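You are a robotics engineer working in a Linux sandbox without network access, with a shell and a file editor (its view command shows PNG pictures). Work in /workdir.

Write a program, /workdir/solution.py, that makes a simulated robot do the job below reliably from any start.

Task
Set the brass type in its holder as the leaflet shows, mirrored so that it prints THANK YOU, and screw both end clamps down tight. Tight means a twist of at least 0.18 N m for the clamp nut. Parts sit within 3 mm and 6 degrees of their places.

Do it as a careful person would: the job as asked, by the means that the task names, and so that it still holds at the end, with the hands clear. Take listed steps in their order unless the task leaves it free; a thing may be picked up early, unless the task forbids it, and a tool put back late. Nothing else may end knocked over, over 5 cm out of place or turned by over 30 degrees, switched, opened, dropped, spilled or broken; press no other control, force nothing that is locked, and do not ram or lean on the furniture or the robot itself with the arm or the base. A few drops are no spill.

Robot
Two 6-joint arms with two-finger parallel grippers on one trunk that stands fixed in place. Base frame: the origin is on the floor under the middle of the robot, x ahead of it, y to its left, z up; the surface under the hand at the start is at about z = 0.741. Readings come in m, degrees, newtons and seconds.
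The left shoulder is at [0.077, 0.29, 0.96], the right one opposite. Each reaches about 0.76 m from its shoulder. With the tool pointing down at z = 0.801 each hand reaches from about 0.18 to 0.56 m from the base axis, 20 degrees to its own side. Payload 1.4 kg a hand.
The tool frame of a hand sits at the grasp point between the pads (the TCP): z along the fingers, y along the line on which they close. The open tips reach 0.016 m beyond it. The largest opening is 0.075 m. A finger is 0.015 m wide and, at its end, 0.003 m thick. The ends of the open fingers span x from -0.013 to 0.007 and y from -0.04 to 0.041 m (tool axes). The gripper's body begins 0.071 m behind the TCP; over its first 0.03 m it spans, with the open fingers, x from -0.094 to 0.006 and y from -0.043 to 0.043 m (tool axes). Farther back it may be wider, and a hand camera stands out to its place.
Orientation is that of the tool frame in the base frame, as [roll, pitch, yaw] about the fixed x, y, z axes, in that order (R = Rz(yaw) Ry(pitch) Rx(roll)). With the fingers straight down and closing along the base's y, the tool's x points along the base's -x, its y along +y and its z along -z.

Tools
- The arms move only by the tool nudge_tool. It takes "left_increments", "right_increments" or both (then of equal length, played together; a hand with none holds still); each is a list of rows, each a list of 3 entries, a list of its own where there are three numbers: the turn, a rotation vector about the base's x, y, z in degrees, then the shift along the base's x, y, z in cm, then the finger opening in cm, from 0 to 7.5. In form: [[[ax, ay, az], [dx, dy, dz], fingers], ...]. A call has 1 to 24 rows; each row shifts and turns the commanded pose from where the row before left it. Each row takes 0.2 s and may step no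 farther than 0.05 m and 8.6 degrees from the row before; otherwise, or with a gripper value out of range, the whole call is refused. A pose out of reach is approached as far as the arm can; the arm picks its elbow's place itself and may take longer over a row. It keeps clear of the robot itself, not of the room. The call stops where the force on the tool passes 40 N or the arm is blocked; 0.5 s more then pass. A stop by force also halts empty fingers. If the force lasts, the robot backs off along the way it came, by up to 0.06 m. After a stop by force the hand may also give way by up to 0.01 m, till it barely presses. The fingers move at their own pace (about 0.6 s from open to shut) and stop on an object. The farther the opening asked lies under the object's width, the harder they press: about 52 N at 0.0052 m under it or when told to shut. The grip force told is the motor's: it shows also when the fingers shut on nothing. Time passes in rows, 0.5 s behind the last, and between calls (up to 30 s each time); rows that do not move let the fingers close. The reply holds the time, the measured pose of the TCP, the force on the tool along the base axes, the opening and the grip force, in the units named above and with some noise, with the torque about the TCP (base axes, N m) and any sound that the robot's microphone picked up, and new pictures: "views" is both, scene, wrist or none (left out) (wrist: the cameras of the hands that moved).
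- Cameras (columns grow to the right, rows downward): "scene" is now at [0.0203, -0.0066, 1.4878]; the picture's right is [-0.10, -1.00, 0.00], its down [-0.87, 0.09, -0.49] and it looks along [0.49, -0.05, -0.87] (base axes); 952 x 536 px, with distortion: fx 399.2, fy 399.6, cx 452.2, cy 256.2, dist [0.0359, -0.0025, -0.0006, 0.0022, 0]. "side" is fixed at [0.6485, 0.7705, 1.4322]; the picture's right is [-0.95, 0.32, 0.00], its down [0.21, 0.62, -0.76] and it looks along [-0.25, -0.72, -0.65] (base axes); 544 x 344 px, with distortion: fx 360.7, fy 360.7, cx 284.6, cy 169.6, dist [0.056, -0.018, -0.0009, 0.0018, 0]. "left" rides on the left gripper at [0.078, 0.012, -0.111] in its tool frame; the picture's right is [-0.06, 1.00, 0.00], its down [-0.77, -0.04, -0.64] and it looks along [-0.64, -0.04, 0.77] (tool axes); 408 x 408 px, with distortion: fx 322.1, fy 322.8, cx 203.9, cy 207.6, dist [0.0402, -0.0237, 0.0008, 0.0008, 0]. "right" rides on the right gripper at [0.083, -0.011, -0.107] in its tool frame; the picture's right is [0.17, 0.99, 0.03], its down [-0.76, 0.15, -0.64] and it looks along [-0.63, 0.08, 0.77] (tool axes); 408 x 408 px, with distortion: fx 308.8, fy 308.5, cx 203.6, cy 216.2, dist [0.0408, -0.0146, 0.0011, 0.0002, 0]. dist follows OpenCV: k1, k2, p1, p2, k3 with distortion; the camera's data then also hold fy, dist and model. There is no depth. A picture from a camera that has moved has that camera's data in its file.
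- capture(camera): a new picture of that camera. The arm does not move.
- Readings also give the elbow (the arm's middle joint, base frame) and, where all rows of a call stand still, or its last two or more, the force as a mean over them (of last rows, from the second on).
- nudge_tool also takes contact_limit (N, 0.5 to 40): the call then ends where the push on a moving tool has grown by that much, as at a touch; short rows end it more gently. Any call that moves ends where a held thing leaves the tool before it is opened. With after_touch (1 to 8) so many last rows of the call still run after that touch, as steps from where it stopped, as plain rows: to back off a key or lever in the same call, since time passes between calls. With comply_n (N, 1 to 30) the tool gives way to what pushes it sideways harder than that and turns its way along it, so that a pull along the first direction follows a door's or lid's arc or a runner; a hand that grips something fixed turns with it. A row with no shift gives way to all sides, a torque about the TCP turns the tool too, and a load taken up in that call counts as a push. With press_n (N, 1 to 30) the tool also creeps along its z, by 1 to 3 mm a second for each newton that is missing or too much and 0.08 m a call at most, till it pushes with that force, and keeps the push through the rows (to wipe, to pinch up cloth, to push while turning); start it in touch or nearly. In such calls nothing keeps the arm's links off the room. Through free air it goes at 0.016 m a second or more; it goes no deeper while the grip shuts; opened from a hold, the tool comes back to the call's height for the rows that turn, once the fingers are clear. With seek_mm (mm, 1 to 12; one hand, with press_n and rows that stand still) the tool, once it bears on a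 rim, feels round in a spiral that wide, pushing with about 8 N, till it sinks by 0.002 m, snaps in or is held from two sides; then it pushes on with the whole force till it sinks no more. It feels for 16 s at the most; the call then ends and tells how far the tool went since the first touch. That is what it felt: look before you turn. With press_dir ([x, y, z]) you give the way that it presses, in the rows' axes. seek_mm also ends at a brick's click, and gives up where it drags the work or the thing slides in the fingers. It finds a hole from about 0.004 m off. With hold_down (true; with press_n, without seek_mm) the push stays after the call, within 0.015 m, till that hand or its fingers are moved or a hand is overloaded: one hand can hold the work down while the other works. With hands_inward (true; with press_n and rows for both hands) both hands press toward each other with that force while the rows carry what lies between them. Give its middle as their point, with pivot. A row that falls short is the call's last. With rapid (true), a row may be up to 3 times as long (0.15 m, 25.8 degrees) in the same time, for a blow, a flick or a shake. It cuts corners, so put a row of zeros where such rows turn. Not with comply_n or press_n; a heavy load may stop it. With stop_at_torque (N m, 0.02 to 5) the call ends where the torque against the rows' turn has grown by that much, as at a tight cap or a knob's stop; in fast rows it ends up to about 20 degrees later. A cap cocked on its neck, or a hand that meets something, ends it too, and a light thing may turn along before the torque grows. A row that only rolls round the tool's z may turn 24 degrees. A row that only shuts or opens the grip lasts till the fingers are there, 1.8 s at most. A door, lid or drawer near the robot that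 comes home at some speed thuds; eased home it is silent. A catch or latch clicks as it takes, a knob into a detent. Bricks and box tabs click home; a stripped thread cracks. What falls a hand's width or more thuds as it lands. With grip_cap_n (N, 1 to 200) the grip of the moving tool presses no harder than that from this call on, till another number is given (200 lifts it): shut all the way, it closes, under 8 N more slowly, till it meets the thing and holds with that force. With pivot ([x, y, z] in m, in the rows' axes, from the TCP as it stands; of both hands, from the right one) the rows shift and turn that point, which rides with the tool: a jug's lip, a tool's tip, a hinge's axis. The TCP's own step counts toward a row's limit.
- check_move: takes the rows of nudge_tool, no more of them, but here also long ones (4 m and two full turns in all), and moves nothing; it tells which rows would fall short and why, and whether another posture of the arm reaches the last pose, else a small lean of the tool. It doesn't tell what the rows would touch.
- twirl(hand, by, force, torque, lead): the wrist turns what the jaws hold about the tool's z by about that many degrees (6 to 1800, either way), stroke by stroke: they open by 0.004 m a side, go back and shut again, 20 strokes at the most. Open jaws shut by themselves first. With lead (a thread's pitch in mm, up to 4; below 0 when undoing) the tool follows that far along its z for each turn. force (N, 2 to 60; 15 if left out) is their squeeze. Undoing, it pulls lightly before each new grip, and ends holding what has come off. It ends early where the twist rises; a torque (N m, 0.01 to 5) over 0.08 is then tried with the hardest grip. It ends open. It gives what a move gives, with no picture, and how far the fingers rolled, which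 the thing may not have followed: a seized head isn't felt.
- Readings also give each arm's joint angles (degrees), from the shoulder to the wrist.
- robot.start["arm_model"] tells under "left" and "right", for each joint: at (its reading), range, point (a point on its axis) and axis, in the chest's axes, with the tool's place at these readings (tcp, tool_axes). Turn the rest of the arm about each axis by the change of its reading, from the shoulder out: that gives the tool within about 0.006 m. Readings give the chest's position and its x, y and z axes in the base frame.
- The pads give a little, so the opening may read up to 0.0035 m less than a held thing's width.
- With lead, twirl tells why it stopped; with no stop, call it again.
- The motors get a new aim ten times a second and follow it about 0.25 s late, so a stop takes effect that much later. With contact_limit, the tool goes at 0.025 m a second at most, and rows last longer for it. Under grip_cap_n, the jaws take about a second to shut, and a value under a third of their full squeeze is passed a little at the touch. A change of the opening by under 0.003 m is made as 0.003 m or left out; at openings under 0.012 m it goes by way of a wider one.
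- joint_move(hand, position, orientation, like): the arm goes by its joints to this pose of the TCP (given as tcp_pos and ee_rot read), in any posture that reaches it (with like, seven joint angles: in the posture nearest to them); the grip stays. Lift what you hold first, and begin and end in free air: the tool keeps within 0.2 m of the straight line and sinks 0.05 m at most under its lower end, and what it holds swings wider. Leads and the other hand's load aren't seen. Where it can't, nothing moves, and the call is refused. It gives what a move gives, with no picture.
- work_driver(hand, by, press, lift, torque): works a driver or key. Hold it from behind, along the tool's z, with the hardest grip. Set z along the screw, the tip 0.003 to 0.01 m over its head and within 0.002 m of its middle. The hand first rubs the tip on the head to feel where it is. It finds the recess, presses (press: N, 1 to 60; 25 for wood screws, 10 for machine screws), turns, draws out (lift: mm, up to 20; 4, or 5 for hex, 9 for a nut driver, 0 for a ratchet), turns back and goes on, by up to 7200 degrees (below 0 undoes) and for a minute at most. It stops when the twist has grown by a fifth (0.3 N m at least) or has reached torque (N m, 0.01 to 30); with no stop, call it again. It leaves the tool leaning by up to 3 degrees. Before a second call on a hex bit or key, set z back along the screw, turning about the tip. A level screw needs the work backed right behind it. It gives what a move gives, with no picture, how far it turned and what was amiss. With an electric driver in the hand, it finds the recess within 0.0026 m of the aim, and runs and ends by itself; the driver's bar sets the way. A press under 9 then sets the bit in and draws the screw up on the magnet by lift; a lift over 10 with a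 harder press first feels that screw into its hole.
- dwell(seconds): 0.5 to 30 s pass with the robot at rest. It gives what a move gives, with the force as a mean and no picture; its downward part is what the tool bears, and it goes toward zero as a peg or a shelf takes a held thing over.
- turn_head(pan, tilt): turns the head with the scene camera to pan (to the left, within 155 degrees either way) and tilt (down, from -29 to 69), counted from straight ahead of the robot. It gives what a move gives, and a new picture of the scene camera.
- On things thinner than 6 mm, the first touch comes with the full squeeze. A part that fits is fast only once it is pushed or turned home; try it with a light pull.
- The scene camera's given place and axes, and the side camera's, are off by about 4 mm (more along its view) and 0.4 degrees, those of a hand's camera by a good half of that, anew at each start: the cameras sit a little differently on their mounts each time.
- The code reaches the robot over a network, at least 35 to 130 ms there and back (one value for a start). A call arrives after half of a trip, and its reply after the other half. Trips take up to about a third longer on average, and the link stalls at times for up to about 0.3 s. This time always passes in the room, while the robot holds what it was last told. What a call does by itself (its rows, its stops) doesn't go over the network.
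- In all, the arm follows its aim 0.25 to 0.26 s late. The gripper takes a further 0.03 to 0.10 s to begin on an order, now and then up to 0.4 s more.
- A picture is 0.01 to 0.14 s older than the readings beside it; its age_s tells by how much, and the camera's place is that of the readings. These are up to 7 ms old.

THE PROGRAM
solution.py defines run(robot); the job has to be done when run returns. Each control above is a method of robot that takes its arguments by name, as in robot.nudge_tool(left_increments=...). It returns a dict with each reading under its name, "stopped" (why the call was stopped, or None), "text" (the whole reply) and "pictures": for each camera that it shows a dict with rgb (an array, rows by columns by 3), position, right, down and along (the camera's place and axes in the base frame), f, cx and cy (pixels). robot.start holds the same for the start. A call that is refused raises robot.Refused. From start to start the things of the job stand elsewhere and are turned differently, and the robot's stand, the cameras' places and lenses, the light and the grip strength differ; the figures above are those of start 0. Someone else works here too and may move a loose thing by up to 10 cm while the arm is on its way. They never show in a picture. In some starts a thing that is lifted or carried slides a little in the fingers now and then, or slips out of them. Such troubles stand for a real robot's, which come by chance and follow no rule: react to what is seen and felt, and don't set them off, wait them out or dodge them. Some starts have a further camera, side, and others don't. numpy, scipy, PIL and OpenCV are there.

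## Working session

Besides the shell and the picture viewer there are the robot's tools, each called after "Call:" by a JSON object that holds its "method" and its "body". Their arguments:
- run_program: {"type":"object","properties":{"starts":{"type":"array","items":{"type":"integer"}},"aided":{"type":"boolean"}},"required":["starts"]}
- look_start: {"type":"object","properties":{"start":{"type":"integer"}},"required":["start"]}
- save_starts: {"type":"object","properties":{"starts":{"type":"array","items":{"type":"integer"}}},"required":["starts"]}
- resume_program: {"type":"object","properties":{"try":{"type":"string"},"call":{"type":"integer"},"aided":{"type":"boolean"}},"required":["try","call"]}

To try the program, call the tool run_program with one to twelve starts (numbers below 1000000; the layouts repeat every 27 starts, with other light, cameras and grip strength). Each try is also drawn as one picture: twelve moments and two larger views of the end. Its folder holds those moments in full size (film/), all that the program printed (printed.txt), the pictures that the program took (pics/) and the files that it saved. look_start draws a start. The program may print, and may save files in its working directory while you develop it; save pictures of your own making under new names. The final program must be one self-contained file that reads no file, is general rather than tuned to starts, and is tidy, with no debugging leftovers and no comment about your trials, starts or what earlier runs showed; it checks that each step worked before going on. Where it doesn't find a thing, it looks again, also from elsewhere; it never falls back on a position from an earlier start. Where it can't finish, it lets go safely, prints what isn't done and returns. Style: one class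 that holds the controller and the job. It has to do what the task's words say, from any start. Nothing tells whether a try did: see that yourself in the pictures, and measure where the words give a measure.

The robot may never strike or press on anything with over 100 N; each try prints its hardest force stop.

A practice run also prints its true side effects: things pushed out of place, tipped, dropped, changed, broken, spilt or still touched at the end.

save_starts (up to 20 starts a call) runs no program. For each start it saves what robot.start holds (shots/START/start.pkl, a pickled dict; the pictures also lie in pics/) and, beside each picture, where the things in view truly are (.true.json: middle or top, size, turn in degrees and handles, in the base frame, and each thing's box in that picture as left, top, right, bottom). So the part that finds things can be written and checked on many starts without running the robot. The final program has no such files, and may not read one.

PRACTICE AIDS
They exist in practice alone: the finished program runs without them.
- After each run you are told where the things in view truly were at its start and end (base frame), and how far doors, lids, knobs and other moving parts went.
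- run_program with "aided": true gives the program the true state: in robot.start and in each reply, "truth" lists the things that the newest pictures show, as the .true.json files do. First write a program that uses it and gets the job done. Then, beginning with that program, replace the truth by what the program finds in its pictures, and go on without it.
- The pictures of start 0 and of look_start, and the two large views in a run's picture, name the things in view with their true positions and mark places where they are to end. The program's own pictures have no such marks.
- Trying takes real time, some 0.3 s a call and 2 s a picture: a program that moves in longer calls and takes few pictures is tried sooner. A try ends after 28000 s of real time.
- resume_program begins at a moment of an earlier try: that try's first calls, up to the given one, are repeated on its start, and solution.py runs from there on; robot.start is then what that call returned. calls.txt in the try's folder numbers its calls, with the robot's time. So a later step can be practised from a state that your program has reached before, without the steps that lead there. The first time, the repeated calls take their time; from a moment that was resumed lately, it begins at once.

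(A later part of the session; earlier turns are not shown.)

```bash
cd /workdir; cat src/30_vision.py src/35_bench.py
```

```text
# ---------------------------------------------------------------- pictures

SCATTER = np.random.default_rng(0).normal(size=(60, 6)) * np.linspace(0, 1.5, 60)[:, None] ** 0.5


def make_view(picture):
    axes = Rotation.from_matrix(np.c_[picture["right"], picture["down"], picture["along"]]).as_matrix()
    focal = np.array([picture["f"], picture.get("fy", picture["f"])], float)
    return Record(image=np.asarray(picture["rgb"], np.float32), pose=pose(picture["position"], axes), focal=focal,
                  centre=np.array([picture["cx"], picture["cy"]], float),
                  lens=np.array(picture.get("dist", np.zeros(5)), float), blockers=[])


def project(view, points):
    """Pixels of points given in the camera's frame."""
    flat = np.clip(points[..., :2] / np.maximum(points[..., 2:], 1e-3), -2, 2)
    x, y = flat[..., 0], flat[..., 1]
    k1, k2, p1, p2, k3 = view.lens
    r2 = x * x + y * y
    gain = 1 + r2 * (k1 + r2 * (k2 + r2 * k3))
    bent = np.stack([x * gain + 2 * p1 * x * y + p2 * (r2 + 2 * x * x),
                     y * gain + p1 * (r2 + 2 * y * y) + 2 * p2 * x * y], -1)
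    return bent * view.focal + view.centre


def in_sight(view, points, blockers=(), margin=1.5 * MM, border=4):
    """Which of the points, given in the camera's frame, show in the picture."""
    pixels = project(view, points)
    seen = (np.abs(points[..., :2]).max(-1) < 1.6 * points[..., 2]) & (points[..., 2] > 0.02)
    seen &= ((pixels > border) & (pixels < np.array(view.image.shape[1::-1]) - 1 - border)).all(-1)
    for frame, planes in [*view.blockers, *blockers]:
        local = inverse(frame)
        seen[seen] = ~hidden(local[:3, 3], apply(local, points[seen]), planes, margin)
    return seen


def sample(image, pixels):
    pixels = pixels.astype(np.float32)
    return cv2.remap(image, pixels[..., 0], pixels[..., 1], cv2.INTER_CUBIC, borderMode=cv2.BORDER_REPLICATE)


def flatten(view, plane, half, step, blockers=()):
    """The picture as seen square on to the xy plane of a pose in the camera's frame; rows run along y."""
    xs, ys = (np.arange(-round(h / step), round(h / step) + 1) * step for h in np.broadcast_to(half, 2))
    grid = np.stack(np.meshgrid(xs, ys, [0.0]), -1)[:, :, 0]
    points = apply(plane, grid)
    return sample(view.image, project(view, points)), in_sight(view, points, blockers, border=1), grid


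def find_edges(image, pixels, normals, looks, reach):
    """For each pixel, how far along its normal the likeliest edges lie, and how far each is to be trusted."""
    offsets = np.arange(-reach - 3, reach + 3.01, 0.5)
    along = normals[:, ::-1] * [-1, 1]
    line = pixels[:, None] + offsets[:, None] * normals[:, None]
    profile = np.mean([sample(image, line + side * along[:, None]) for side in (-1.2, 0, 1.2)], 0)
    slope = 2 * gaussian_filter1d(profile, 1.3, axis=1, order=1, mode="nearest")
    strength = np.where(looks[:, None] <= TINT, np.linalg.norm(slope, axis=2),
                        np.einsum("nkc,nc->nk", slope, EDGE_COLOUR[looks]))
    inner = strength[:, 1:-1]
    peaks = inner.clip(0) * (inner > strength[:, :-2]) * (inner >= strength[:, 2:]) * (np.abs(offsets[1:-1]) <= reach)
    greening = gaussian_filter1d(greenness(profile), 4, axis=1, order=1, mode="nearest")[:, 1:-1]
    trust = (1 - 4 / (peaks + 2)).clip(0) * np.where(looks[:, None] == TINT, (greening / 0.02).clip(0.15, 1), 1)
    rows, best = np.arange(len(pixels))[:, None], np.argsort(-trust, axis=1)[:, :int(1 + min(reach / 2, 6))]
    before, top, after = (strength[rows, best + k] for k in range(3))
    fine = 0.25 * (before - after) / np.minimum(before - 2 * top + after, -1e-9)
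    return offsets[best + 1] + np.clip(fine, -0.5, 0.5), trust[rows, best]


def align(jacobian, offsets, trust, steps, prior, astray, blur):
    """Draws each trial step on to the edges nearest to it; gives the best step, its misses and its weights."""
    for scale in (*np.geomspace(blur, 0.8, 6), None):
        misses = offsets - (steps @ jacobian.T)[..., None]
        weights = trust / (1 + (misses / (scale or 1.0)) ** 2) ** 2
        nearest = weights.argmax(2)[..., None]
        misses, weights = (np.take_along_axis(values, nearest, 2)[..., 0] for values in (misses, weights))
        if scale:
            pull = (weights[..., None] * jacobian).transpose(0, 2, 1) / (0.7 * scale) ** 2
            steps = steps + np.linalg.solve(pull @ jacobian + prior,
                                            pull @ misses[..., None] - prior @ (astray + steps)[..., None])[..., 0]
    best = np.argmax(weights.sum(1) - 0.3 * np.einsum("si,ij,sj->s", astray + steps, prior, astray + steps))
    return steps[best], misses[best], weights[best]


def fit_shape(view, outline, guess, spread, blockers=()):
    """Fits a shape's edges to the picture, starting from poses around its guessed one in the camera's frame.

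    Spread is the covariance of the guess. The result holds the pose, the information that the picture
    gives on it, the number of edge points in sight and the share of them that were found.
    """
    prior, estimate = np.linalg.inv(spread), guess
    for reach in (None, 4, 2.5):
        eye = inverse(estimate)[:3, 3]
        seen = in_sight(view, apply(estimate, outline.edges[:, :3]), blockers)
        for planes in outline.solids:
            seen &= ~hidden(eye, outline.edges[:, :3], planes, -0.05 * MM)
        edges = outline.edges[seen]
        if len(edges) < 8:
            return Record(pose=guess, information=np.zeros((6, 6)), count=0, share=0.0)
        points, looks = edges[:, :3], edges[:, 6].astype(int)
        pixels = project(view, apply(estimate, points))
        moves = np.stack([project(view, apply(estimate, points + 1e-5 * e)) - pixels for e in np.eye(3)], 2) / 1e-5
        normals = unit(np.einsum("nij,nj->ni", moves, edges[:, 3:6]))[:, ::-1] * [-1, 1]
        pull = np.einsum("ni,nij->nj", normals, moves)
        jacobian, steps = np.c_[pull, np.cross(points, pull)], np.zeros((1, 6))
        if reach is None:
            steps = SCATTER @ np.linalg.cholesky(spread).T
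            reach = np.clip(round(3 * np.percentile(np.std(steps @ jacobian.T, 0), 80)), 4, 40)
        offsets, trust = find_edges(view.image, pixels, normals, looks, reach)
        if (looks == PALE).any():
            found = pixels[:, None] + offsets[..., None] * normals[:, None]
            gaps = np.linalg.norm(found[:, :, None] - pixels[looks == PALE], axis=3).min(2)
            trust = np.where((looks[:, None] == PALE) | (gaps > 2.5) | (len(steps) > 1), trust, trust.clip(0, 0.15))
        step, misses, weights = align(jacobian, offsets, trust * edges[:, 7:], steps, prior, between(guess, estimate),
                                      max(reach / 4, 1.2))
        estimate = estimate @ screw(step)
    found = (np.abs(misses) < 0.9) & (weights > 0.04 * edges[:, 7])
    return Record(pose=estimate, information=(jacobian * weights[:, None]).T @ jacobian / 0.6 ** 2, count=len(edges),
                  share=float(np.average(found, weights=edges[:, 7])))


def correlate(feature, valid, template, mask):
    """Normalised correlation of a masked template with the valid part of a feature picture."""
    def slide(picture, kernel):
        return cv2.matchTemplate(picture.astype(np.float32), kernel.astype(np.float32), cv2.TM_CCORR)

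    feature = (feature - feature.mean()) * valid
    count = np.maximum(slide(valid, mask), 1)
    mean, level = slide(feature, mask) / count, slide(valid, template * mask) / count
    variance = np.maximum(slide(feature ** 2, mask) / count - mean ** 2, 0)
    contrast = np.maximum(slide(valid, template ** 2 * mask) / count - level ** 2, 1e-3)
    score = (slide(feature, template * mask) / count - mean * level) / np.sqrt((variance + 1e-3) * contrast)
    return score * np.clip(count / mask.sum() / 0.85, 0, 1)


def paint(rings, yaw, half, step):
    """Outlines, turned by yaw and filled, on the same grid as a flattened picture."""
    size, fine = 2 * round(half / step) + 1, 4
    canvas = np.zeros((size * fine, size * fine), np.uint8)
    turn = rotation(yaw * EZ)[:2, :2]
    cv2.fillPoly(canvas, [np.round(16 * ((np.asarray(r) @ turn.T / step + size / 2) * fine - 0.5)).astype(np.int32)
                          for r in rings], 255, shift=4)
    return cv2.resize(canvas, (size, size), interpolation=cv2.INTER_AREA).astype(np.float32) / 255


def peak(scores, grid):
    """The best of a template's scores and the place on the grid that its middle has there."""
    border = (len(grid) - len(scores)) // 2
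    return float(scores.max()), grid[border:, border:][np.unravel_index(scores.argmax(), scores.shape)]


def best_match(feature, valid, grid, templates):
    """The score and the pose on the grid of the best of the (yaw, template, mask) triples."""
    score, place, yaw = max(((*peak(correlate(feature, valid, template, mask), grid), yaw)
                             for yaw, template, mask in templates), key=lambda match: match[0])
    return score, upright(place, yaw)


def greenness(image):
    return np.log((image[..., 1] + 8).clip(1) / (image[..., 0] + 8).clip(1))


def match_type(view, foot, radius, names, yaws=np.arange(36) * 10 * DEG):
    """Scores each letter near a guessed foot pose in the camera's frame; gives name: (score, pose)."""
    step, half = 0.8 * MM, 14.4 * MM
    image, valid, grid = flatten(view, foot @ pose(TYPE_HEIGHT * EZ), radius + half, step)
    feature = np.sqrt(image[..., :2].mean(2).clip(0) / 255) * 4
    result = {}
    for name in names:
        rings = [MM * np.array(ring) for ring in GLYPHS[name]]
        wide, deep = TYPE_WIDTH[name] / 2 - 0.3 * MM, TYPE_DEPTH / 2 - 0.8 * MM
        templates = ((yaw, cv2.GaussianBlur(paint(rings, yaw, half, step), None, 0.7),
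                      paint([rectangle(-wide, wide, -deep, deep)], yaw, half, step)) for yaw in yaws)
        score, place = best_match(feature, valid, grid, templates)
        result[name] = (score, foot @ place)
    return result


def match_nut(view, foot, radius):
    """Finds a disc without the bench's tint that has a dark hole in its middle; gives the score and its pose."""
    step, half = 0.8 * MM, 17.6 * MM
    image, valid, grid = flatten(view, foot @ pose(NUT_HEIGHT * EZ), radius + half, step)
    hole, face, body, margin = (paint([arc(0, 0, r)], 0, half, step) for r in (NUT_HOLE, 8 * MM, NUT_RADIUS, 16.5 * MM))
    score, place = peak((correlate(-greenness(image), valid, body, margin)
                         + correlate(-np.log(image.mean(2).clip(0) + 15), valid, hole, face)) / 2, grid)
    return score, foot @ pose(place)


def match_clamp(view, middle, radius):
    """Finds the clamp's dark outline near a guessed pose of its middle; gives the score and the middle's pose."""
    step, half = 1.2 * MM, 39.6 * MM
    top = middle @ pose(CLAMP_HEIGHT * EZ)
    image, valid, grid = flatten(view, top, radius + half, step)
    feature = -np.log(image[..., 1].clip(0) + 15) - 1.5 * greenness(image).clip(0, None)
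    eye, length = inverse(top)[:3, 3], (CLAMP_NOSE + CLAMP_TAIL) / 2
    box = corners((-length, length), (-CLAMP_WIDTH / 2, CLAMP_WIDTH / 2), (-CLAMP_HEIGHT, 0))
    templates = []
    for yaw in np.arange(30) * 6 * DEG:
        points = box @ rotation(yaw * EZ).T
        shadow = (eye + (points - eye) * eye[2] / (eye[2] - points[:, 2:]))[:, :2]
        body = paint([shadow[ConvexHull(shadow).vertices]], 0, half, step)
        templates.append((yaw, body, cv2.dilate(body, np.ones((9, 9), np.uint8))))
    score, place = best_match(feature, valid, grid, templates)
    return score, middle @ place


def hole_contrast(view, clamp):
    """How much darker than its rim the picture is where a clamp of this pose would have its hole."""
    image, valid, grid = flatten(view, clamp @ pose(CLAMP_HEIGHT * EZ), 8 * MM, 0.5 * MM)
    radius = np.linalg.norm(grid, axis=2)
    hole, rim = valid & (radius < 2.8 * MM), valid & (radius > 4.8 * MM) & (radius < 7.5 * MM)
    if hole.sum() < 30 or rim.sum() < 60:
        return None
    return float(np.log((np.median(image[rim]) + 6) / (image[hole].mean() + 6)))


ROUGH = np.diag([3 * MM, 3 * MM, 5 * MM, 3 * DEG, 3 * DEG, 6 * DEG]) ** 2


def suggestions(view, middle, radius, names):
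    """Likely parts near a guessed pose of a middle in the camera's frame, as (score, name, pose), best first."""
    found = []
    letters = match_type(view, middle, radius, [name for name in names if name in ROW])
    ranking = sorted(letters, key=lambda name: -letters[name][0])
    scores = [letters[name][0] for name in ranking] + [0, 0]
    if scores[0] > 0.75 and scores[0] - scores[1] > 0.05:
        name = ranking[0]
        found += [(scores[0] + 0.1, name, letters[name][1] @ upright(0, turn))
                  for turn in ((0, 90 * DEG) if name == "O" else (0,))]
    if "nut" in names:
        score, place = match_nut(view, middle, radius)
        if score > 0.82:
            found.append((score, "nut", place))
    if "clamp" in names:
        score, place = match_clamp(view, middle, radius + 8 * MM)
        ways = [place @ upright(0, turn) @ pose(-CLAMP_MIDDLE * EX) for turn in (0, np.pi)]
        holes = [hole_contrast(view, fit_shape(view, SHAPES["clamp"], way, ROUGH).pose) for way in ways]
        if None not in holes and abs(holes[0] - holes[1]) > 0.08:
            found.append((score, "clamp", ways[int(np.argmax(holes))]))
    return sorted((entry for entry in found if entry[0] > 0.65), key=lambda entry: -entry[0])


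# ---------------------------------------------------------------- the bench as the head camera sees it

SLACK = np.diag(np.repeat([1.5 * MM, 0.5 * DEG], 3) ** 2)
MAP_STEP, MAP_HALF, MAP_MIDDLE = 2 * MM, (0.36, 0.66), 0.54 * EX


def bench_map(view, camera, height):
    """The picture laid on a level plane, with how unlike the bench each cell looks (0 to 1)."""
    plane = pose(MAP_MIDDLE + height * EZ)
    image, valid, grid = flatten(view, inverse(camera) @ plane, MAP_HALF, MAP_STEP)
    tint = greenness(image)
    usual = np.median(tint[valid & (tint > 0.5 * np.percentile(tint[valid], 85))])
    return Record(image=image, points=apply(plane, grid), odd=np.where(valid, np.clip(1.7 - 2 * tint / usual, 0, 1), 1),
                  light=np.median(image[valid & (tint > 0.8 * usual)], 0))


def map_cells(points):
    """The rows and columns of a bench map under the points."""
    cells = np.round((points[..., :2] - MAP_MIDDLE[:2] + MAP_HALF) / MAP_STEP).astype(int)
    cells = np.clip(cells, 0, np.round(2 * np.array(MAP_HALF) / MAP_STEP).astype(int))
    return cells[..., 1], cells[..., 0]


def disc(radius):
    size = 2 * round(radius / MAP_STEP) + 1
    return cv2.getStructuringElement(cv2.MORPH_ELLIPSE, (size, size))


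def silhouette(bench, eye, points):
    """The cells of the map that the convex hull of the points covers, seen from the eye."""
    level = bench.points[0, 0, 2]
    rows, columns = map_cells(eye + (points - eye) * (eye[2] - level) / (eye[2] - points[:, 2:]))
    cover = np.zeros(bench.odd.shape, np.uint8)
    cv2.fillConvexPoly(cover, cv2.convexHull(np.c_[columns, rows].astype(np.int32)), 1)
    return cover


def guess_holder(bench):
    """The pose of a plate that lies on the bench behind a red stripe, or None."""
    red = (greenness(bench.image) < -0.5) & (bench.image[..., 0] > 1.6 * bench.image[..., 2])
    count, labels = cv2.connectedComponents(red.astype(np.uint8))
    inside = corners(np.linspace(-1, 1, 24) * (PLATE_END - 6 * MM), np.array([-1, 0, 1]) * (PLATE_SIDE - 7 * MM), (0,))
    outside = corners(np.linspace(-1, 1, 24) * PLATE_END, np.array([-1, 1]) * (PLATE_SIDE + 16 * MM), (0,))
    best, found = 0.55, None
    for stripe in (bench.points[labels == label] for label in range(1, count)):
        if not 30 < len(stripe) < 250:
            continue
        along = np.linalg.eigh(np.cov(stripe[:, :2].T))[1][:, 1]
        for yaw in np.arctan2(along[1], along[0]) + np.array([0, 180])[:, None].repeat(7, 1).ravel() * DEG \
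                + np.tile(np.arange(-3, 4), 2) * DEG:
            guess = upright(stripe.mean(0), yaw) @ pose((PLATE_SIDE + STRIPE_INSIDE) / 2 * EY)
            score = np.subtract(*(bench.odd[map_cells(apply(guess, part))].mean() for part in (inside, outside)))
            if score > best:
                best, found = score, guess
    return found


def fit_holder(view, guess, spread, blockers):
    """Fits the holder's edges; from a rough guess, first its plate alone."""
    if np.trace(spread[:3, :3]) > (4 * MM) ** 2:
        for _ in range(2):
            rough = fit_shape(view, PLATE, guess, spread + SLACK, blockers)
            guess = rough.pose
        spread = np.linalg.inv(np.linalg.inv(spread + SLACK) + blunted(rough, 1.5 * MM, 1.5 * DEG))
    return fit_shape(view, HOLDER, guess, 2 * spread + SLACK, blockers)


def tall_things(bench, covered):
    """The cells that big things cover, such as the leaflet and the proof card, beyond the bench's near side."""
    clear = cv2.morphologyEx((bench.odd < 0.5).astype(np.uint8) | covered, cv2.MORPH_OPEN, disc(4 * MM))
    _, labels, sizes, _ = cv2.connectedComponentsWithStats(clear)
    other = (labels != 1 + sizes[1:, cv2.CC_STAT_AREA].argmax()).astype(np.uint8)
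    big = cv2.dilate(cv2.morphologyEx(other, cv2.MORPH_OPEN, disc(26 * MM)), disc(12 * MM)) & other
    return big, big & (np.cumsum(1 - other, axis=1) > 20)


def loose_things(bench, covered, big):
    """Places where something of a part's size lies that neither the known things nor the big ones account for."""
    evidence = np.where(cv2.dilate(covered | big, disc(3 * MM)), 0, bench.odd).astype(np.float32)
    evidence = cv2.morphologyEx(evidence, cv2.MORPH_OPEN, disc(4 * MM))
    density = cv2.GaussianBlur(evidence, None, 6 * MM / MAP_STEP)
    crowding, places = cv2.GaussianBlur(big.astype(np.float32), None, 14 * MM / MAP_STEP), []
    while density.max() > 0.35:
        cell = np.unravel_index(density.argmax(), density.shape)
        x, y, _ = bench.points[cell]
        if crowding[cell] < 0.2 and x > 0.2 and abs(y) < 0.6 and np.hypot(x - 0.06, abs(y) - 0.3) < 0.75:
            places.append(bench.points[cell])
        density[np.linalg.norm(bench.points - bench.points[cell], axis=2) < 27 * MM] = 0
    return places
```

```bash
cd /workdir; cat src/40_arm.py src/50_settings.py src/60_control.py src/62_move.py
```

```text
# ---------------------------------------------------------------- arm kinematics

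MOVING_JOINTS = [0, 1, 3, 4, 5, 6]
# What is unknown about an arm: its stand's shift and tilt, and each joint's offset and passing play.
STAND, OFFSET, PLAY = slice(0, 5), slice(5, 11), slice(11, 17)
PLAY_SIZE = np.array([0.12, 0.08, 0.08, 0.14, 0.16, 0.12]) * DEG
ARM_SIGMA = np.r_[np.array([10, 4, 10]) * MM, np.array([0.6, 1.6, 0.6, 2, 2, 4.5, 1.6, 2.5]) * DEG, PLAY_SIZE]
BACKLASH = np.array([0.19, 0, 0, 0, 0, 0]) * DEG


def make_chain(model, chest):
    """An arm's six joints in the base frame; the axes of the last two meet at the wrist."""
    def rows(key):
        return np.array(model[key], float)[MOVING_JOINTS]

    points, axes = apply(chest, rows("point")), unit(rows("axis")) @ chest[:3, :3].T
    tool = chest @ pose(model["tcp"], Rotation.from_matrix(np.transpose(model["tool_axes"])).as_matrix())
    return Record(zero=rows("at") * DEG, limits=rows("range") * DEG, points=points, axes=axes, tool=tool,
                  wrist=points[5] + axes[5] * (axes[5] @ (points[4] - points[5])))


def forward(chain, joints):
    frame = chain.tool
    for axis, point, angle in zip(chain.axes[::-1], chain.points[::-1], (joints - chain.zero)[::-1]):
        frame = turned(frame, axis * angle, point)
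    return frame


def angle_about(axis, first, second):
    sine = axis @ (first[[1, 2, 0]] * second[[2, 0, 1]] - first[[2, 0, 1]] * second[[1, 2, 0]])
    return np.arctan2(sine, first @ second - (first @ axis) * (second @ axis))


def solve_joints(chain, tool):
    """The joint angles, elbow up, that give the tool's pose; None beyond the stretched arm."""
    axes, points, normal = chain.axes, chain.points, chain.axes[1]
    motion = tool @ inverse(chain.tool)
    swing = angle_about(axes[0], chain.wrist - points[0], apply(motion, chain.wrist) - points[0])
    motion = turned(motion, -swing * axes[0], points[0])
    turn = motion[:3, :3]
    pitch = angle_about(normal, axes[5], turn @ axes[5])
    turn = rotation(-pitch * normal) @ turn
    side = angle_about(axes[4], axes[5], turn @ axes[5])
    roll = angle_about(axes[5], axes[4], rotation(-side * axes[4]) @ turn @ axes[4])
    span = apply(motion, chain.wrist) - rotation(pitch * normal) @ (chain.wrist - points[3]) - points[1]
    upper, fore = points[2] - points[1], points[3] - points[2]
    cosine = (span @ span - upper @ upper - fore @ fore) / (2 * np.linalg.norm(upper) * np.linalg.norm(fore))
    if abs(cosine) >= 1:
        return None
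    elbow = np.arccos(cosine) - angle_about(normal, upper, fore)
    shoulder = angle_about(normal, upper + rotation(elbow * normal) @ fore, span)
    return wrap(chain.zero + [swing, shoulder, elbow, pitch - shoulder - elbow, side, roll])


def freedom(chain, joints):
    """The least angle by which the joints could still turn before a limit or the stretched elbow."""
    if joints is None:
        return -1.0
    return min((joints - chain.limits[:, 0]).min(), (chain.limits[:, 1] - joints).min(), (joints[2] - 20 * DEG) / 2)


def mismatch(tool, target):
    """The shift and turn from the tool to the target in base axes."""
    return np.r_[target[:3, 3] - tool[:3, 3], rotation_vector(target[:3, :3] @ tool[:3, :3].T)]


def slopes_at(chain, joints, point):
    """How a point of the tool shifts, and the tool turns, with each joint."""
    tool = forward(chain, joints) @ pose(point)
    return np.transpose([mismatch(tool, forward(chain, joints + step) @ pose(point)) for step in 1e-5 * np.eye(6)]) / 1e-5


def polar_pose(chain, bearing, reach, height, heading=0.0, lean=0.0, bank=0.0):
    """The tool's pose from its bearing and distance from the arm's stand; heading counts from the bearing."""
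    x, y = chain.points[0, :2] + reach * np.array([np.cos(bearing), np.sin(bearing)])
    return pose((x, y, height), tool_axes(bearing + heading, lean, bank))


def polar_of(chain, tool):
    x, y = tool[:2, 3] - chain.points[0, :2]
    bearing, heading = np.arctan2(y, x), np.arctan2(-tool[0, 1], tool[1, 1])
    return np.array([bearing, np.hypot(x, y), tool[2, 3], wrap(heading - bearing),
                     np.arctan2(-tool[2, 0], -tool[2, 2]), np.arcsin(tool[2, 1])])


def eased(chain, path, pace):
    """Joint angles, a row apart, that start and end gently along a path of joint angles."""
    path = np.array(path)
    tools = [forward(chain, joints) for joints in path]
    steps = np.array([mismatch(*pair) for pair in zip(tools, tools[1:])])
    rows = np.max([np.linalg.norm(steps[:, :3], axis=1) / (34 * MM), np.linalg.norm(steps[:, 3:], axis=1) / (6.8 * DEG),
                   np.abs(np.diff(path, axis=0)).max(1) / (7.5 * DEG)], 0) / pace
    marks = np.r_[0, np.cumsum(rows + 1e-9)]
    ramp = np.arange(1, np.ceil(marks[-1] + 1.6) + 1)
    speeds = np.minimum(ramp, ramp[::-1]).clip(0, 2.5)
    reached = np.cumsum(speeds) / speeds.sum() * marks[-1]
    return list(np.transpose([np.interp(reached, marks, column) for column in path.T]))


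def stand_of(chain, errors):
    return pose(chain.points[0]) @ screw(np.r_[errors[STAND], 0]) @ pose(-chain.points[0])


def true_pose(chain, errors, joints):
    """Where the tool truly is at these joint readings."""
    return stand_of(chain, errors) @ forward(chain, joints + errors[OFFSET] + errors[PLAY])


def readings_for(chain, errors, tool):
    """The joint readings at which the tool truly has this pose, or None."""
    joints = solve_joints(chain, inverse(stand_of(chain, errors)) @ tool)
    return None if joints is None else joints - errors[OFFSET] - errors[PLAY]


# ---------------------------------------------------------------- the running estimate of everything unknown

def add_unknowns(belief, mean, sigma):
    """Adds independent unknowns to the estimate and gives their slots."""
    slots = len(belief.mean) + np.arange(len(mean))
    belief.mean, belief.spread = np.pad(belief.mean, (0, len(mean))), np.pad(belief.spread, (0, len(mean)))
    reset_unknowns(belief, slots, mean, sigma)
    return slots


def reset_unknowns(belief, slots, mean, sigma):
    fade_unknowns(belief, slots, np.zeros(len(slots)), sigma)
    belief.mean[slots] = mean


def fade_unknowns(belief, slots, kept, sigma):
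    """Keeps only a share of what is known on these unknowns, which scatter about zero."""
    belief.mean[slots] *= kept
    belief.spread[slots] *= kept[:, None]
    belief.spread[:, slots] *= kept
    belief.spread[slots, slots] += (1 - kept ** 2) * np.square(sigma)


def linearise(predict, mean, slots):
    """A predicted pose and how it shifts and turns with each of the slots."""
    centre, columns = predict(mean), []
    for slot in slots:
        nudged = mean.copy()
        nudged[slot] += 1e-5
        columns.append(between(centre, predict(nudged)) / 1e-5)
    return centre, np.transpose(columns)


def foresee(belief, predict, slots):
    """A predicted pose and its covariance."""
    centre, slopes = linearise(predict, belief.mean, slots)
    return centre, slopes @ belief.spread[np.ix_(slots, slots)] @ slopes.T


def assimilate(belief, predict, slots, measured, information, gate=60):
    """Updates the estimate with a measured pose unless that is too far from the predicted one."""
    strengths, directions = np.linalg.eigh((information + information.T) / 2)
    whiten, mean = (directions * np.sqrt(strengths.clip(0))).T, belief.mean
    for _ in range(2):
        centre, slopes = linearise(predict, mean, slots)
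        surprise = whiten @ (between(centre, measured) + slopes @ (mean - belief.mean)[slots])
        slopes = whiten @ slopes
        cross = belief.spread[:, slots] @ slopes.T
        inner = np.linalg.inv(slopes @ cross[slots] + np.eye(6))
        mean = belief.mean + cross @ inner @ surprise
    if surprise @ inner @ surprise > gate:
        return False
    spread = belief.spread - cross @ inner @ cross.T
    belief.mean, belief.spread = mean, (spread + spread.T) / 2
    return True


def blunted(fit, shift, turn, depth=0.0):
    """A fit's information, less what a shape's own faults put in doubt; depth is a share of the distance."""
    floor = np.diag(np.r_[np.full(3, shift), np.broadcast_to(turn, 3)] ** 2)
    eye = depth * inverse(fit.pose)[:3, 3]
    floor[:3, :3] += np.outer(eye, eye)
    return fit.information @ np.linalg.inv(np.eye(6) + floor @ fit.information)


# ---------------------------------------------------------------- settings

FULL_OPENING = 75 * MM
TRAVEL_HEIGHT = 85 * MM
# How far each joint's command must lead it while it turns up and while it turns down.
FRICTION_LAG = np.array([[0.44, 0.55, 0.2, 0.25, 0.35, 0.3], [-0.44, -0.9, -0.3, -0.2, -0.4, -0.3]]) * DEG
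MOUNT_SPREAD = np.diag([2 * MM, 2 * MM, 3 * MM, 0.12 * DEG, 0.12 * DEG, 0.12 * DEG]) ** 2
HEAD_DIRECTIONS = ((0, 58), (18, 52), (-18, 52), (0, 68))
THREAD_LENGTH, THREAD_LEAD = 5.5 * MM, 1 * MM / (2 * np.pi)
SNUG_TORQUE = 0.16
# A nut is tight once so many small turns in a row have each taken more than this twist.
TIGHT = ((2, 0.33), (7, 0.22))
STOCK = (*ROW, "clamp", "clamp", "nut", "nut")
# Farther than this from both arms, the hand's camera comes so low in a grasp that the set row would be in its way.
FAR = 0.625
STRETCHED = 40 * DEG
CARD_SLOPE = 0.45
STAGES = ((0.33, 0), (0.39, 0.2), (0.39, -0.2))
# How far a part may shift and turn in the fingers unnoticed, in the tool's axes.
GRIP_SIGMA = np.array([1.2 * MM, 0.15 * MM, 1.2 * MM, 0.4 * DEG, 3 * DEG, 0.4 * DEG])


def leaflet():
    """The steps in their order.

    Each names the part, its seat on the holder, the height of the rim that it must pass, how far to the left
    it keeps while it passes its neighbour's top, and how far to the right it is then eased.
    """
    def step(name, seat, rim, way_in=0.0, snug=0.0):
        return Record(name=name, seat=seat, rim=rim, way_in=way_in, snug=snug, part=None, turned=0.0, done=False)

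    def fastening(side, way_in, snug):
        seat, rim = upright((side * STUD_PLACE, 0, BEVEL), 0 if side > 0 else np.pi), STUD_HEIGHT - BEVEL
        return [step("clamp", seat, rim, way_in, snug), step("nut", shifted(seat, CLAMP_HEIGHT * EZ), THREAD_LENGTH)]

    steps, edge = fastening(1, 0, -0.9 * MM), STUD_PLACE - CLAMP_NOSE
    gap = (2 * edge - sum(TYPE_WIDTH.values())) / (len(ROW) + 1)
    for name in ROW:
        edge -= TYPE_WIDTH[name] + gap
        steps.append(step(name, pose((edge + TYPE_WIDTH[name] / 2, 0, BEVEL)), RAIL_HEIGHT - BEVEL, 3.5 * MM, 0.3 * MM))
    return steps + fastening(-1, 2 * MM, 0)


# ---------------------------------------------------------------- the controller and the job

class Setback(Exception):
    """A step that did not work."""


class Typesetter:
    """Moves both arms, keeps the estimate of the bench up to date and does the job step by step."""

    def __init__(self, robot):
        self.robot = robot
        self.belief = Record(mean=np.zeros(0), spread=np.zeros((0, 0)))
        self.arms = [self.make_arm(hand, side) for hand, side in (("left", 1), ("right", -1))]
        self.bench_slot = add_unknowns(self.belief, [0.741], [10 * MM])
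        self.head_slots = add_unknowns(self.belief, np.zeros(6), np.r_[3 * MM, 3 * MM, 5 * MM, np.full(3, 0.3 * DEG)])
        self.holder_slots = add_unknowns(self.belief, np.zeros(4), np.ones(4))
        self.parts, self.room, self.steps = [], None, leaflet()
        self.take_readings(robot.start)

    def make_arm(self, hand, side):
        start = self.robot.start
        chain = make_chain(start["arm_model"][hand], pose(start["chest position"], np.transpose(start["chest axes"])))
        arm = Record(hand=hand, side=side, chain=chain, slots=add_unknowns(self.belief, 0 * ARM_SIGMA, ARM_SIGMA),
                     joints=chain.zero, command=chain.zero, lag=FRICTION_LAG.copy(), opening=FULL_OPENING, passed=[],
                     mount=None, mount_spread=MOUNT_SPREAD, parked=False, adrift=True, held=None, grip=None, look=None)
        for swing, reach in ((-40, 0.42), (0, 0.35)):
            joints = solve_joints(chain, polar_pose(chain, side * swing * DEG, reach, 0.8))
            assimilate(self.belief, lambda mean: true_pose(chain, mean[arm.slots], joints), arm.slots,
                       forward(chain, joints), np.diag([1, 1, 1, 0, 0, 0]) / (7 * MM) ** 2)
        return arm

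    # ------------------------------------------------------------ readings and estimates

    def call(self, control, **arguments):
        reply = getattr(self.robot, control)(**arguments)
        self.take_readings(reply)
        return reply

    def take_readings(self, reply):
        for arm in self.arms:
            if arm.hand + "_tcp_pos" not in reply:
                continue
            arm.reading = pose(reply[arm.hand + "_tcp_pos"],
                               Rotation.from_euler("xyz", reply[arm.hand + "_ee_rot"], degrees=True).as_matrix())
            coarse = np.array(reply[arm.hand + "_joint angles"])[MOVING_JOINTS] * DEG
            motors = solve_joints(arm.chain, arm.reading)
            if motors is None or np.abs(motors - coarse).max() > 0.4 * DEG:
                motors = coarse
            joints = arm.joints
            for passed in (motors,) if reply.get("stopped") else (*arm.passed, motors):
                joints = np.clip(joints, passed - BACKLASH, passed + BACKLASH)
            moved = (np.abs(joints - arm.joints) - 0.15 * DEG).clip(0)
            fade_unknowns(self.belief, arm.slots[PLAY], np.exp(-moved / (4 * DEG) - moved.sum() / (60 * DEG)), PLAY_SIZE)
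            arm.joints, arm.motors, arm.passed, arm.width = joints, motors, [], reply[arm.hand + "_width"]
            if reply.get("stopped"):
                arm.command, arm.adrift = motors, True
            arm.force, arm.torque = np.array(reply[arm.hand + "_force"]), np.array(reply[arm.hand + "_wrist_torque"])

    def tool(self, arm, mean=None):
        return true_pose(arm.chain, (self.belief.mean if mean is None else mean)[arm.slots], arm.joints)

    def joints_for(self, arm, tool):
        return readings_for(arm.chain, self.belief.mean[arm.slots], tool)

    def bench(self, mean=None):
        return (self.belief.mean if mean is None else mean)[self.bench_slot[0]]

    def standing(self, slots, level, mean=None):
        x, y, rise, yaw = (self.belief.mean if mean is None else mean)[slots]
        return upright((x, y, self.bench(mean) + level + rise), yaw)

    def relocate(self, slots, place, shift, turn, rise=0.0):
        """Begins a thing's estimate anew from this place, with so much doubt."""
        reset_unknowns(self.belief, slots, [*place[:2, 3], 0, yaw_of(place)], [shift, shift, rise, turn])

    def holder(self, mean=None):
        return self.standing(self.holder_slots, PLATE_THICKNESS, mean)

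    def place_of(self, part, mean=None):
        return self.standing(part.slots, part.level, mean)

    def middle_of(self, part):
        return apply(self.place_of(part), (*PLANS[part.name][0][:2], 0))

    def remoteness(self, point):
        return min(polar_of(arm.chain, pose(point))[1] for arm in self.arms)

    def lying(self):
        return [part for part in self.parts if all(part is not arm.held for arm in self.arms)]

    def obstacles(self, but=None):
        return np.vstack([ground_plan("holder", self.holder())]
                         + [ground_plan(part.name, self.place_of(part)) for part in self.lying() if part is not but])

    # ------------------------------------------------------------ moving

    def anchor(self, arm, joints):
        """Commands the pose outright, so that the rows that follow start from a known one."""
        tool = forward(arm.chain, joints)
        arm.command, arm.adrift = joints, False
        self.call("joint_move", hand=arm.hand, position=tool[:3, 3].tolist(),
                  orientation=Rotation.from_matrix(tool[:3, :3]).as_euler("xyz", degrees=True).tolist())

    def drive(self, arm, commands, opening=None, passed=(), **stop):
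        """Sends one row for each of the joint commands; False if a stop on torque, when asked for, ended them."""
        arm.opening, arm.parked = arm.opening if opening is None else min(opening, FULL_OPENING), False
        for first in range(0, len(commands), 24):
            batch, arm.passed = commands[first:first + 24], passed if first + 24 >= len(commands) else ()
            tools = [forward(arm.chain, joints) for joints in (arm.command, *batch)]
            steps = [mismatch(*pair) for pair in zip(tools, tools[1:])]
            rows = [[(step[3:] / DEG).tolist(), (100 * step[:3]).tolist(), 100 * arm.opening] for step in steps]
            arm.command = batch[-1]
            reply = self.call("nudge_tool", **{arm.hand + "_increments": rows}, **stop)
            if reply["stopped"]:
                self.say("STOPPED", reply["stopped"])
                if stop and "torque" in reply["stopped"]:
                    return False
                raise Setback(reply["stopped"])
            if "out of reach" in reply["text"]:
                self.anchor(arm, arm.command)
        return True

    def set_fingers(self, arm, opening):
        self.drive(arm, [arm.command] * 2, opening)

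    def follow(self, arm, tools, pace=1.0, opening=None, **stop):
        """Leads the tool through the poses, asking as much more of each joint as friction holds it back."""
        path = [self.joints_for(arm, tool) for tool in tools]
        if min(freedom(arm.chain, joints) for joints in path) < 0:
            raise Setback(f"a pose is beyond the {arm.hand} arm's reach")
        commands, strain, reached, run = [], arm.command - arm.joints, arm.joints, np.zeros(6)
        for joints in eased(arm.chain, [arm.joints, *path], pace):
            step = np.where(np.abs(joints - reached) > 0.12 * DEG, joints - reached, 0)
            strain = np.select([step > 0, step < 0], arm.lag, strain)
            reached, run = reached + step, np.where(step * run < 0, step, run + step)
            commands.append(joints + strain)
        finished = self.drive(arm, commands + commands[-1:], opening, path[:-1], **stop)
        if not stop:
            surprise = (arm.command - arm.joints - arm.lag).clip(-0.4 * DEG, 0.4 * DEG)
            arm.lag += 0.25 * np.array([run > 3 * DEG, run < -3 * DEG]) * surprise
        return finished

    def glide(self, arm, tool, pace=0.3, opening=None):
        """Moves the tool straight to the pose."""
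        start = self.tool(arm)
        step = mismatch(start, tool)
        count = 1 + int(max(np.linalg.norm(step[:3]) / (10 * MM), np.linalg.norm(step[3:]) / (5 * DEG)))
        self.follow(arm, [shifted(turned(start, share * step[3:], start[:3, 3]), share * step[:3])
                          for share in np.arange(1, count + 1) / count], pace, opening)

    def lower(self, arm, tool, point=TIP * EZ):
        """Lets the tool down by small steps, steering a point of it with the wrist, till it is at the pose or borne."""
        outward = rotation(polar_of(arm.chain, tool)[0] * EZ)
        way, heights = np.sign(arm.command - arm.joints - arm.lag.mean(0))[4], []
        while len(heights) < 5 or heights[-5] - heights[-1] > 1.2 * MM:
            radial, sideways, rise = (apply(tool, point) - apply(self.tool(arm), point)) @ outward
            self.say("     lower", -np.array([radial, sideways, rise]) * 1e3, (arm.command - arm.joints) / DEG)
            in_line = np.hypot(radial, sideways) < 1.4 * MM + max(-rise, 0) / 2
            if in_line and rise > -0.8 * MM:
                return
            slopes, command = outward.T @ slopes_at(arm.chain, arm.joints, point)[:3], arm.command.copy()
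            if abs(sideways) > 0.3 * MM:
                change = np.clip(0.7 * sideways / slopes[1, 4], -0.4 * DEG, 0.4 * DEG)
                command[4] += change + (np.sign(change) - way) * 0.15 * DEG
                way = np.sign(change)
            push = 0.55 * radial
            if abs(radial) > 1 * MM:
                command[3] += np.sign(radial) * np.clip(0.4 * abs(radial), 0.7 * MM, 1.6 * MM) / slopes[0, 3]
                push = 0
            command = solve_joints(arm.chain, shifted(forward(arm.chain, command), outward @ [push, 0, -1.4 * MM * in_line]))
            if freedom(arm.chain, command) < 0:
                return
            self.drive(arm, [command] * 2)
            heights.append(apply(self.tool(arm), point)[2])

    def headroom(self, arm, tool, joints):
        """The hand's distance from the robot's own stand and from the cards, which lean back as they rise."""
        wrist = true_pose(arm.chain, self.belief.mean[arm.slots], np.r_[joints[:4], 90 * DEG, 0])
        points = np.vstack([apply(tool, hand_skin(arm.mount, 35 * MM)), apply(wrist, WRIST_SKIN)])
        shadows = points - (CARD_SLOPE * (points[:, 2:] - self.bench()) + 7 * MM) * EX
        return min(self.room[map_cells(shadows)].min(), points[:, 0].min() - 0.18)

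    def route(self, arm, start, end):
        """Poses on an arc about the arm's stand, drawn in or out as far as it takes to pass the cards and the robot."""
        first, last = polar_of(arm.chain, start), polar_of(arm.chain, end)
        shares = np.linspace(0, 1, 3 + int(np.abs((last - first) / [4 * DEG, 0.02, 0.02, 10 * DEG, 6 * DEG, 6 * DEG]).max()))[1:-1]
        best, widest = None, -1
        for inward in (0, 0.03, -0.03, 0.06, -0.06, 0.1, -0.1, 0.15, -0.15):
            polars = first + shares[:, None] * (last - first)
            polars[:, 1] -= inward * np.sqrt(np.sin(np.pi * shares))
            tools = [polar_pose(arm.chain, *polar) for polar in polars]
            path = [self.joints_for(arm, tool) for tool in tools]
            if min(freedom(arm.chain, joints) for joints in path) < 0:
                continue
            room = min(self.headroom(arm, tool, joints) for tool, joints in zip(tools, path))
            if room > widest + 3 * MM:
                best, widest = tools, room
            if widest > 40 * MM:
                break
        if widest <= 0:
            raise Setback(f"there is no free way for the {arm.hand} arm")
        return best + [end]

    def raised(self, tool):
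        return shifted(tool, max(self.bench() + TRAVEL_HEIGHT - tool[2, 3], 0) * EZ)

    def travel(self, arm, tool, opening=None):
        """Moves the tool up, across and down to the pose."""
        start, end = self.raised(self.tool(arm)), self.raised(tool)
        if start[2, 3] > self.tool(arm)[2, 3] + 15 * MM:
            self.glide(arm, start)
        if arm.adrift:
            self.anchor(arm, arm.command)
        self.follow(arm, self.route(arm, start, end), 0.7 if arm.held else 1.0, opening)
        if end[2, 3] > tool[2, 3]:
            self.glide(arm, tool)

    def park(self, arm):
        if arm.parked:
            return
        tool = pose((0.3, 0.47 * arm.side, 1.0), tool_axes(30 * DEG * arm.side, 0))
        if self.tool(arm)[2, 3] < tool[2, 3] - 0.06:
            self.travel(arm, tool)
        self.anchor(arm, solve_joints(arm.chain, tool))
        arm.parked = True

    def use(self, arm):
        """Clears the bench for this arm."""
        for other in self.arms:
            if other is not arm:
                self.park(other)
```

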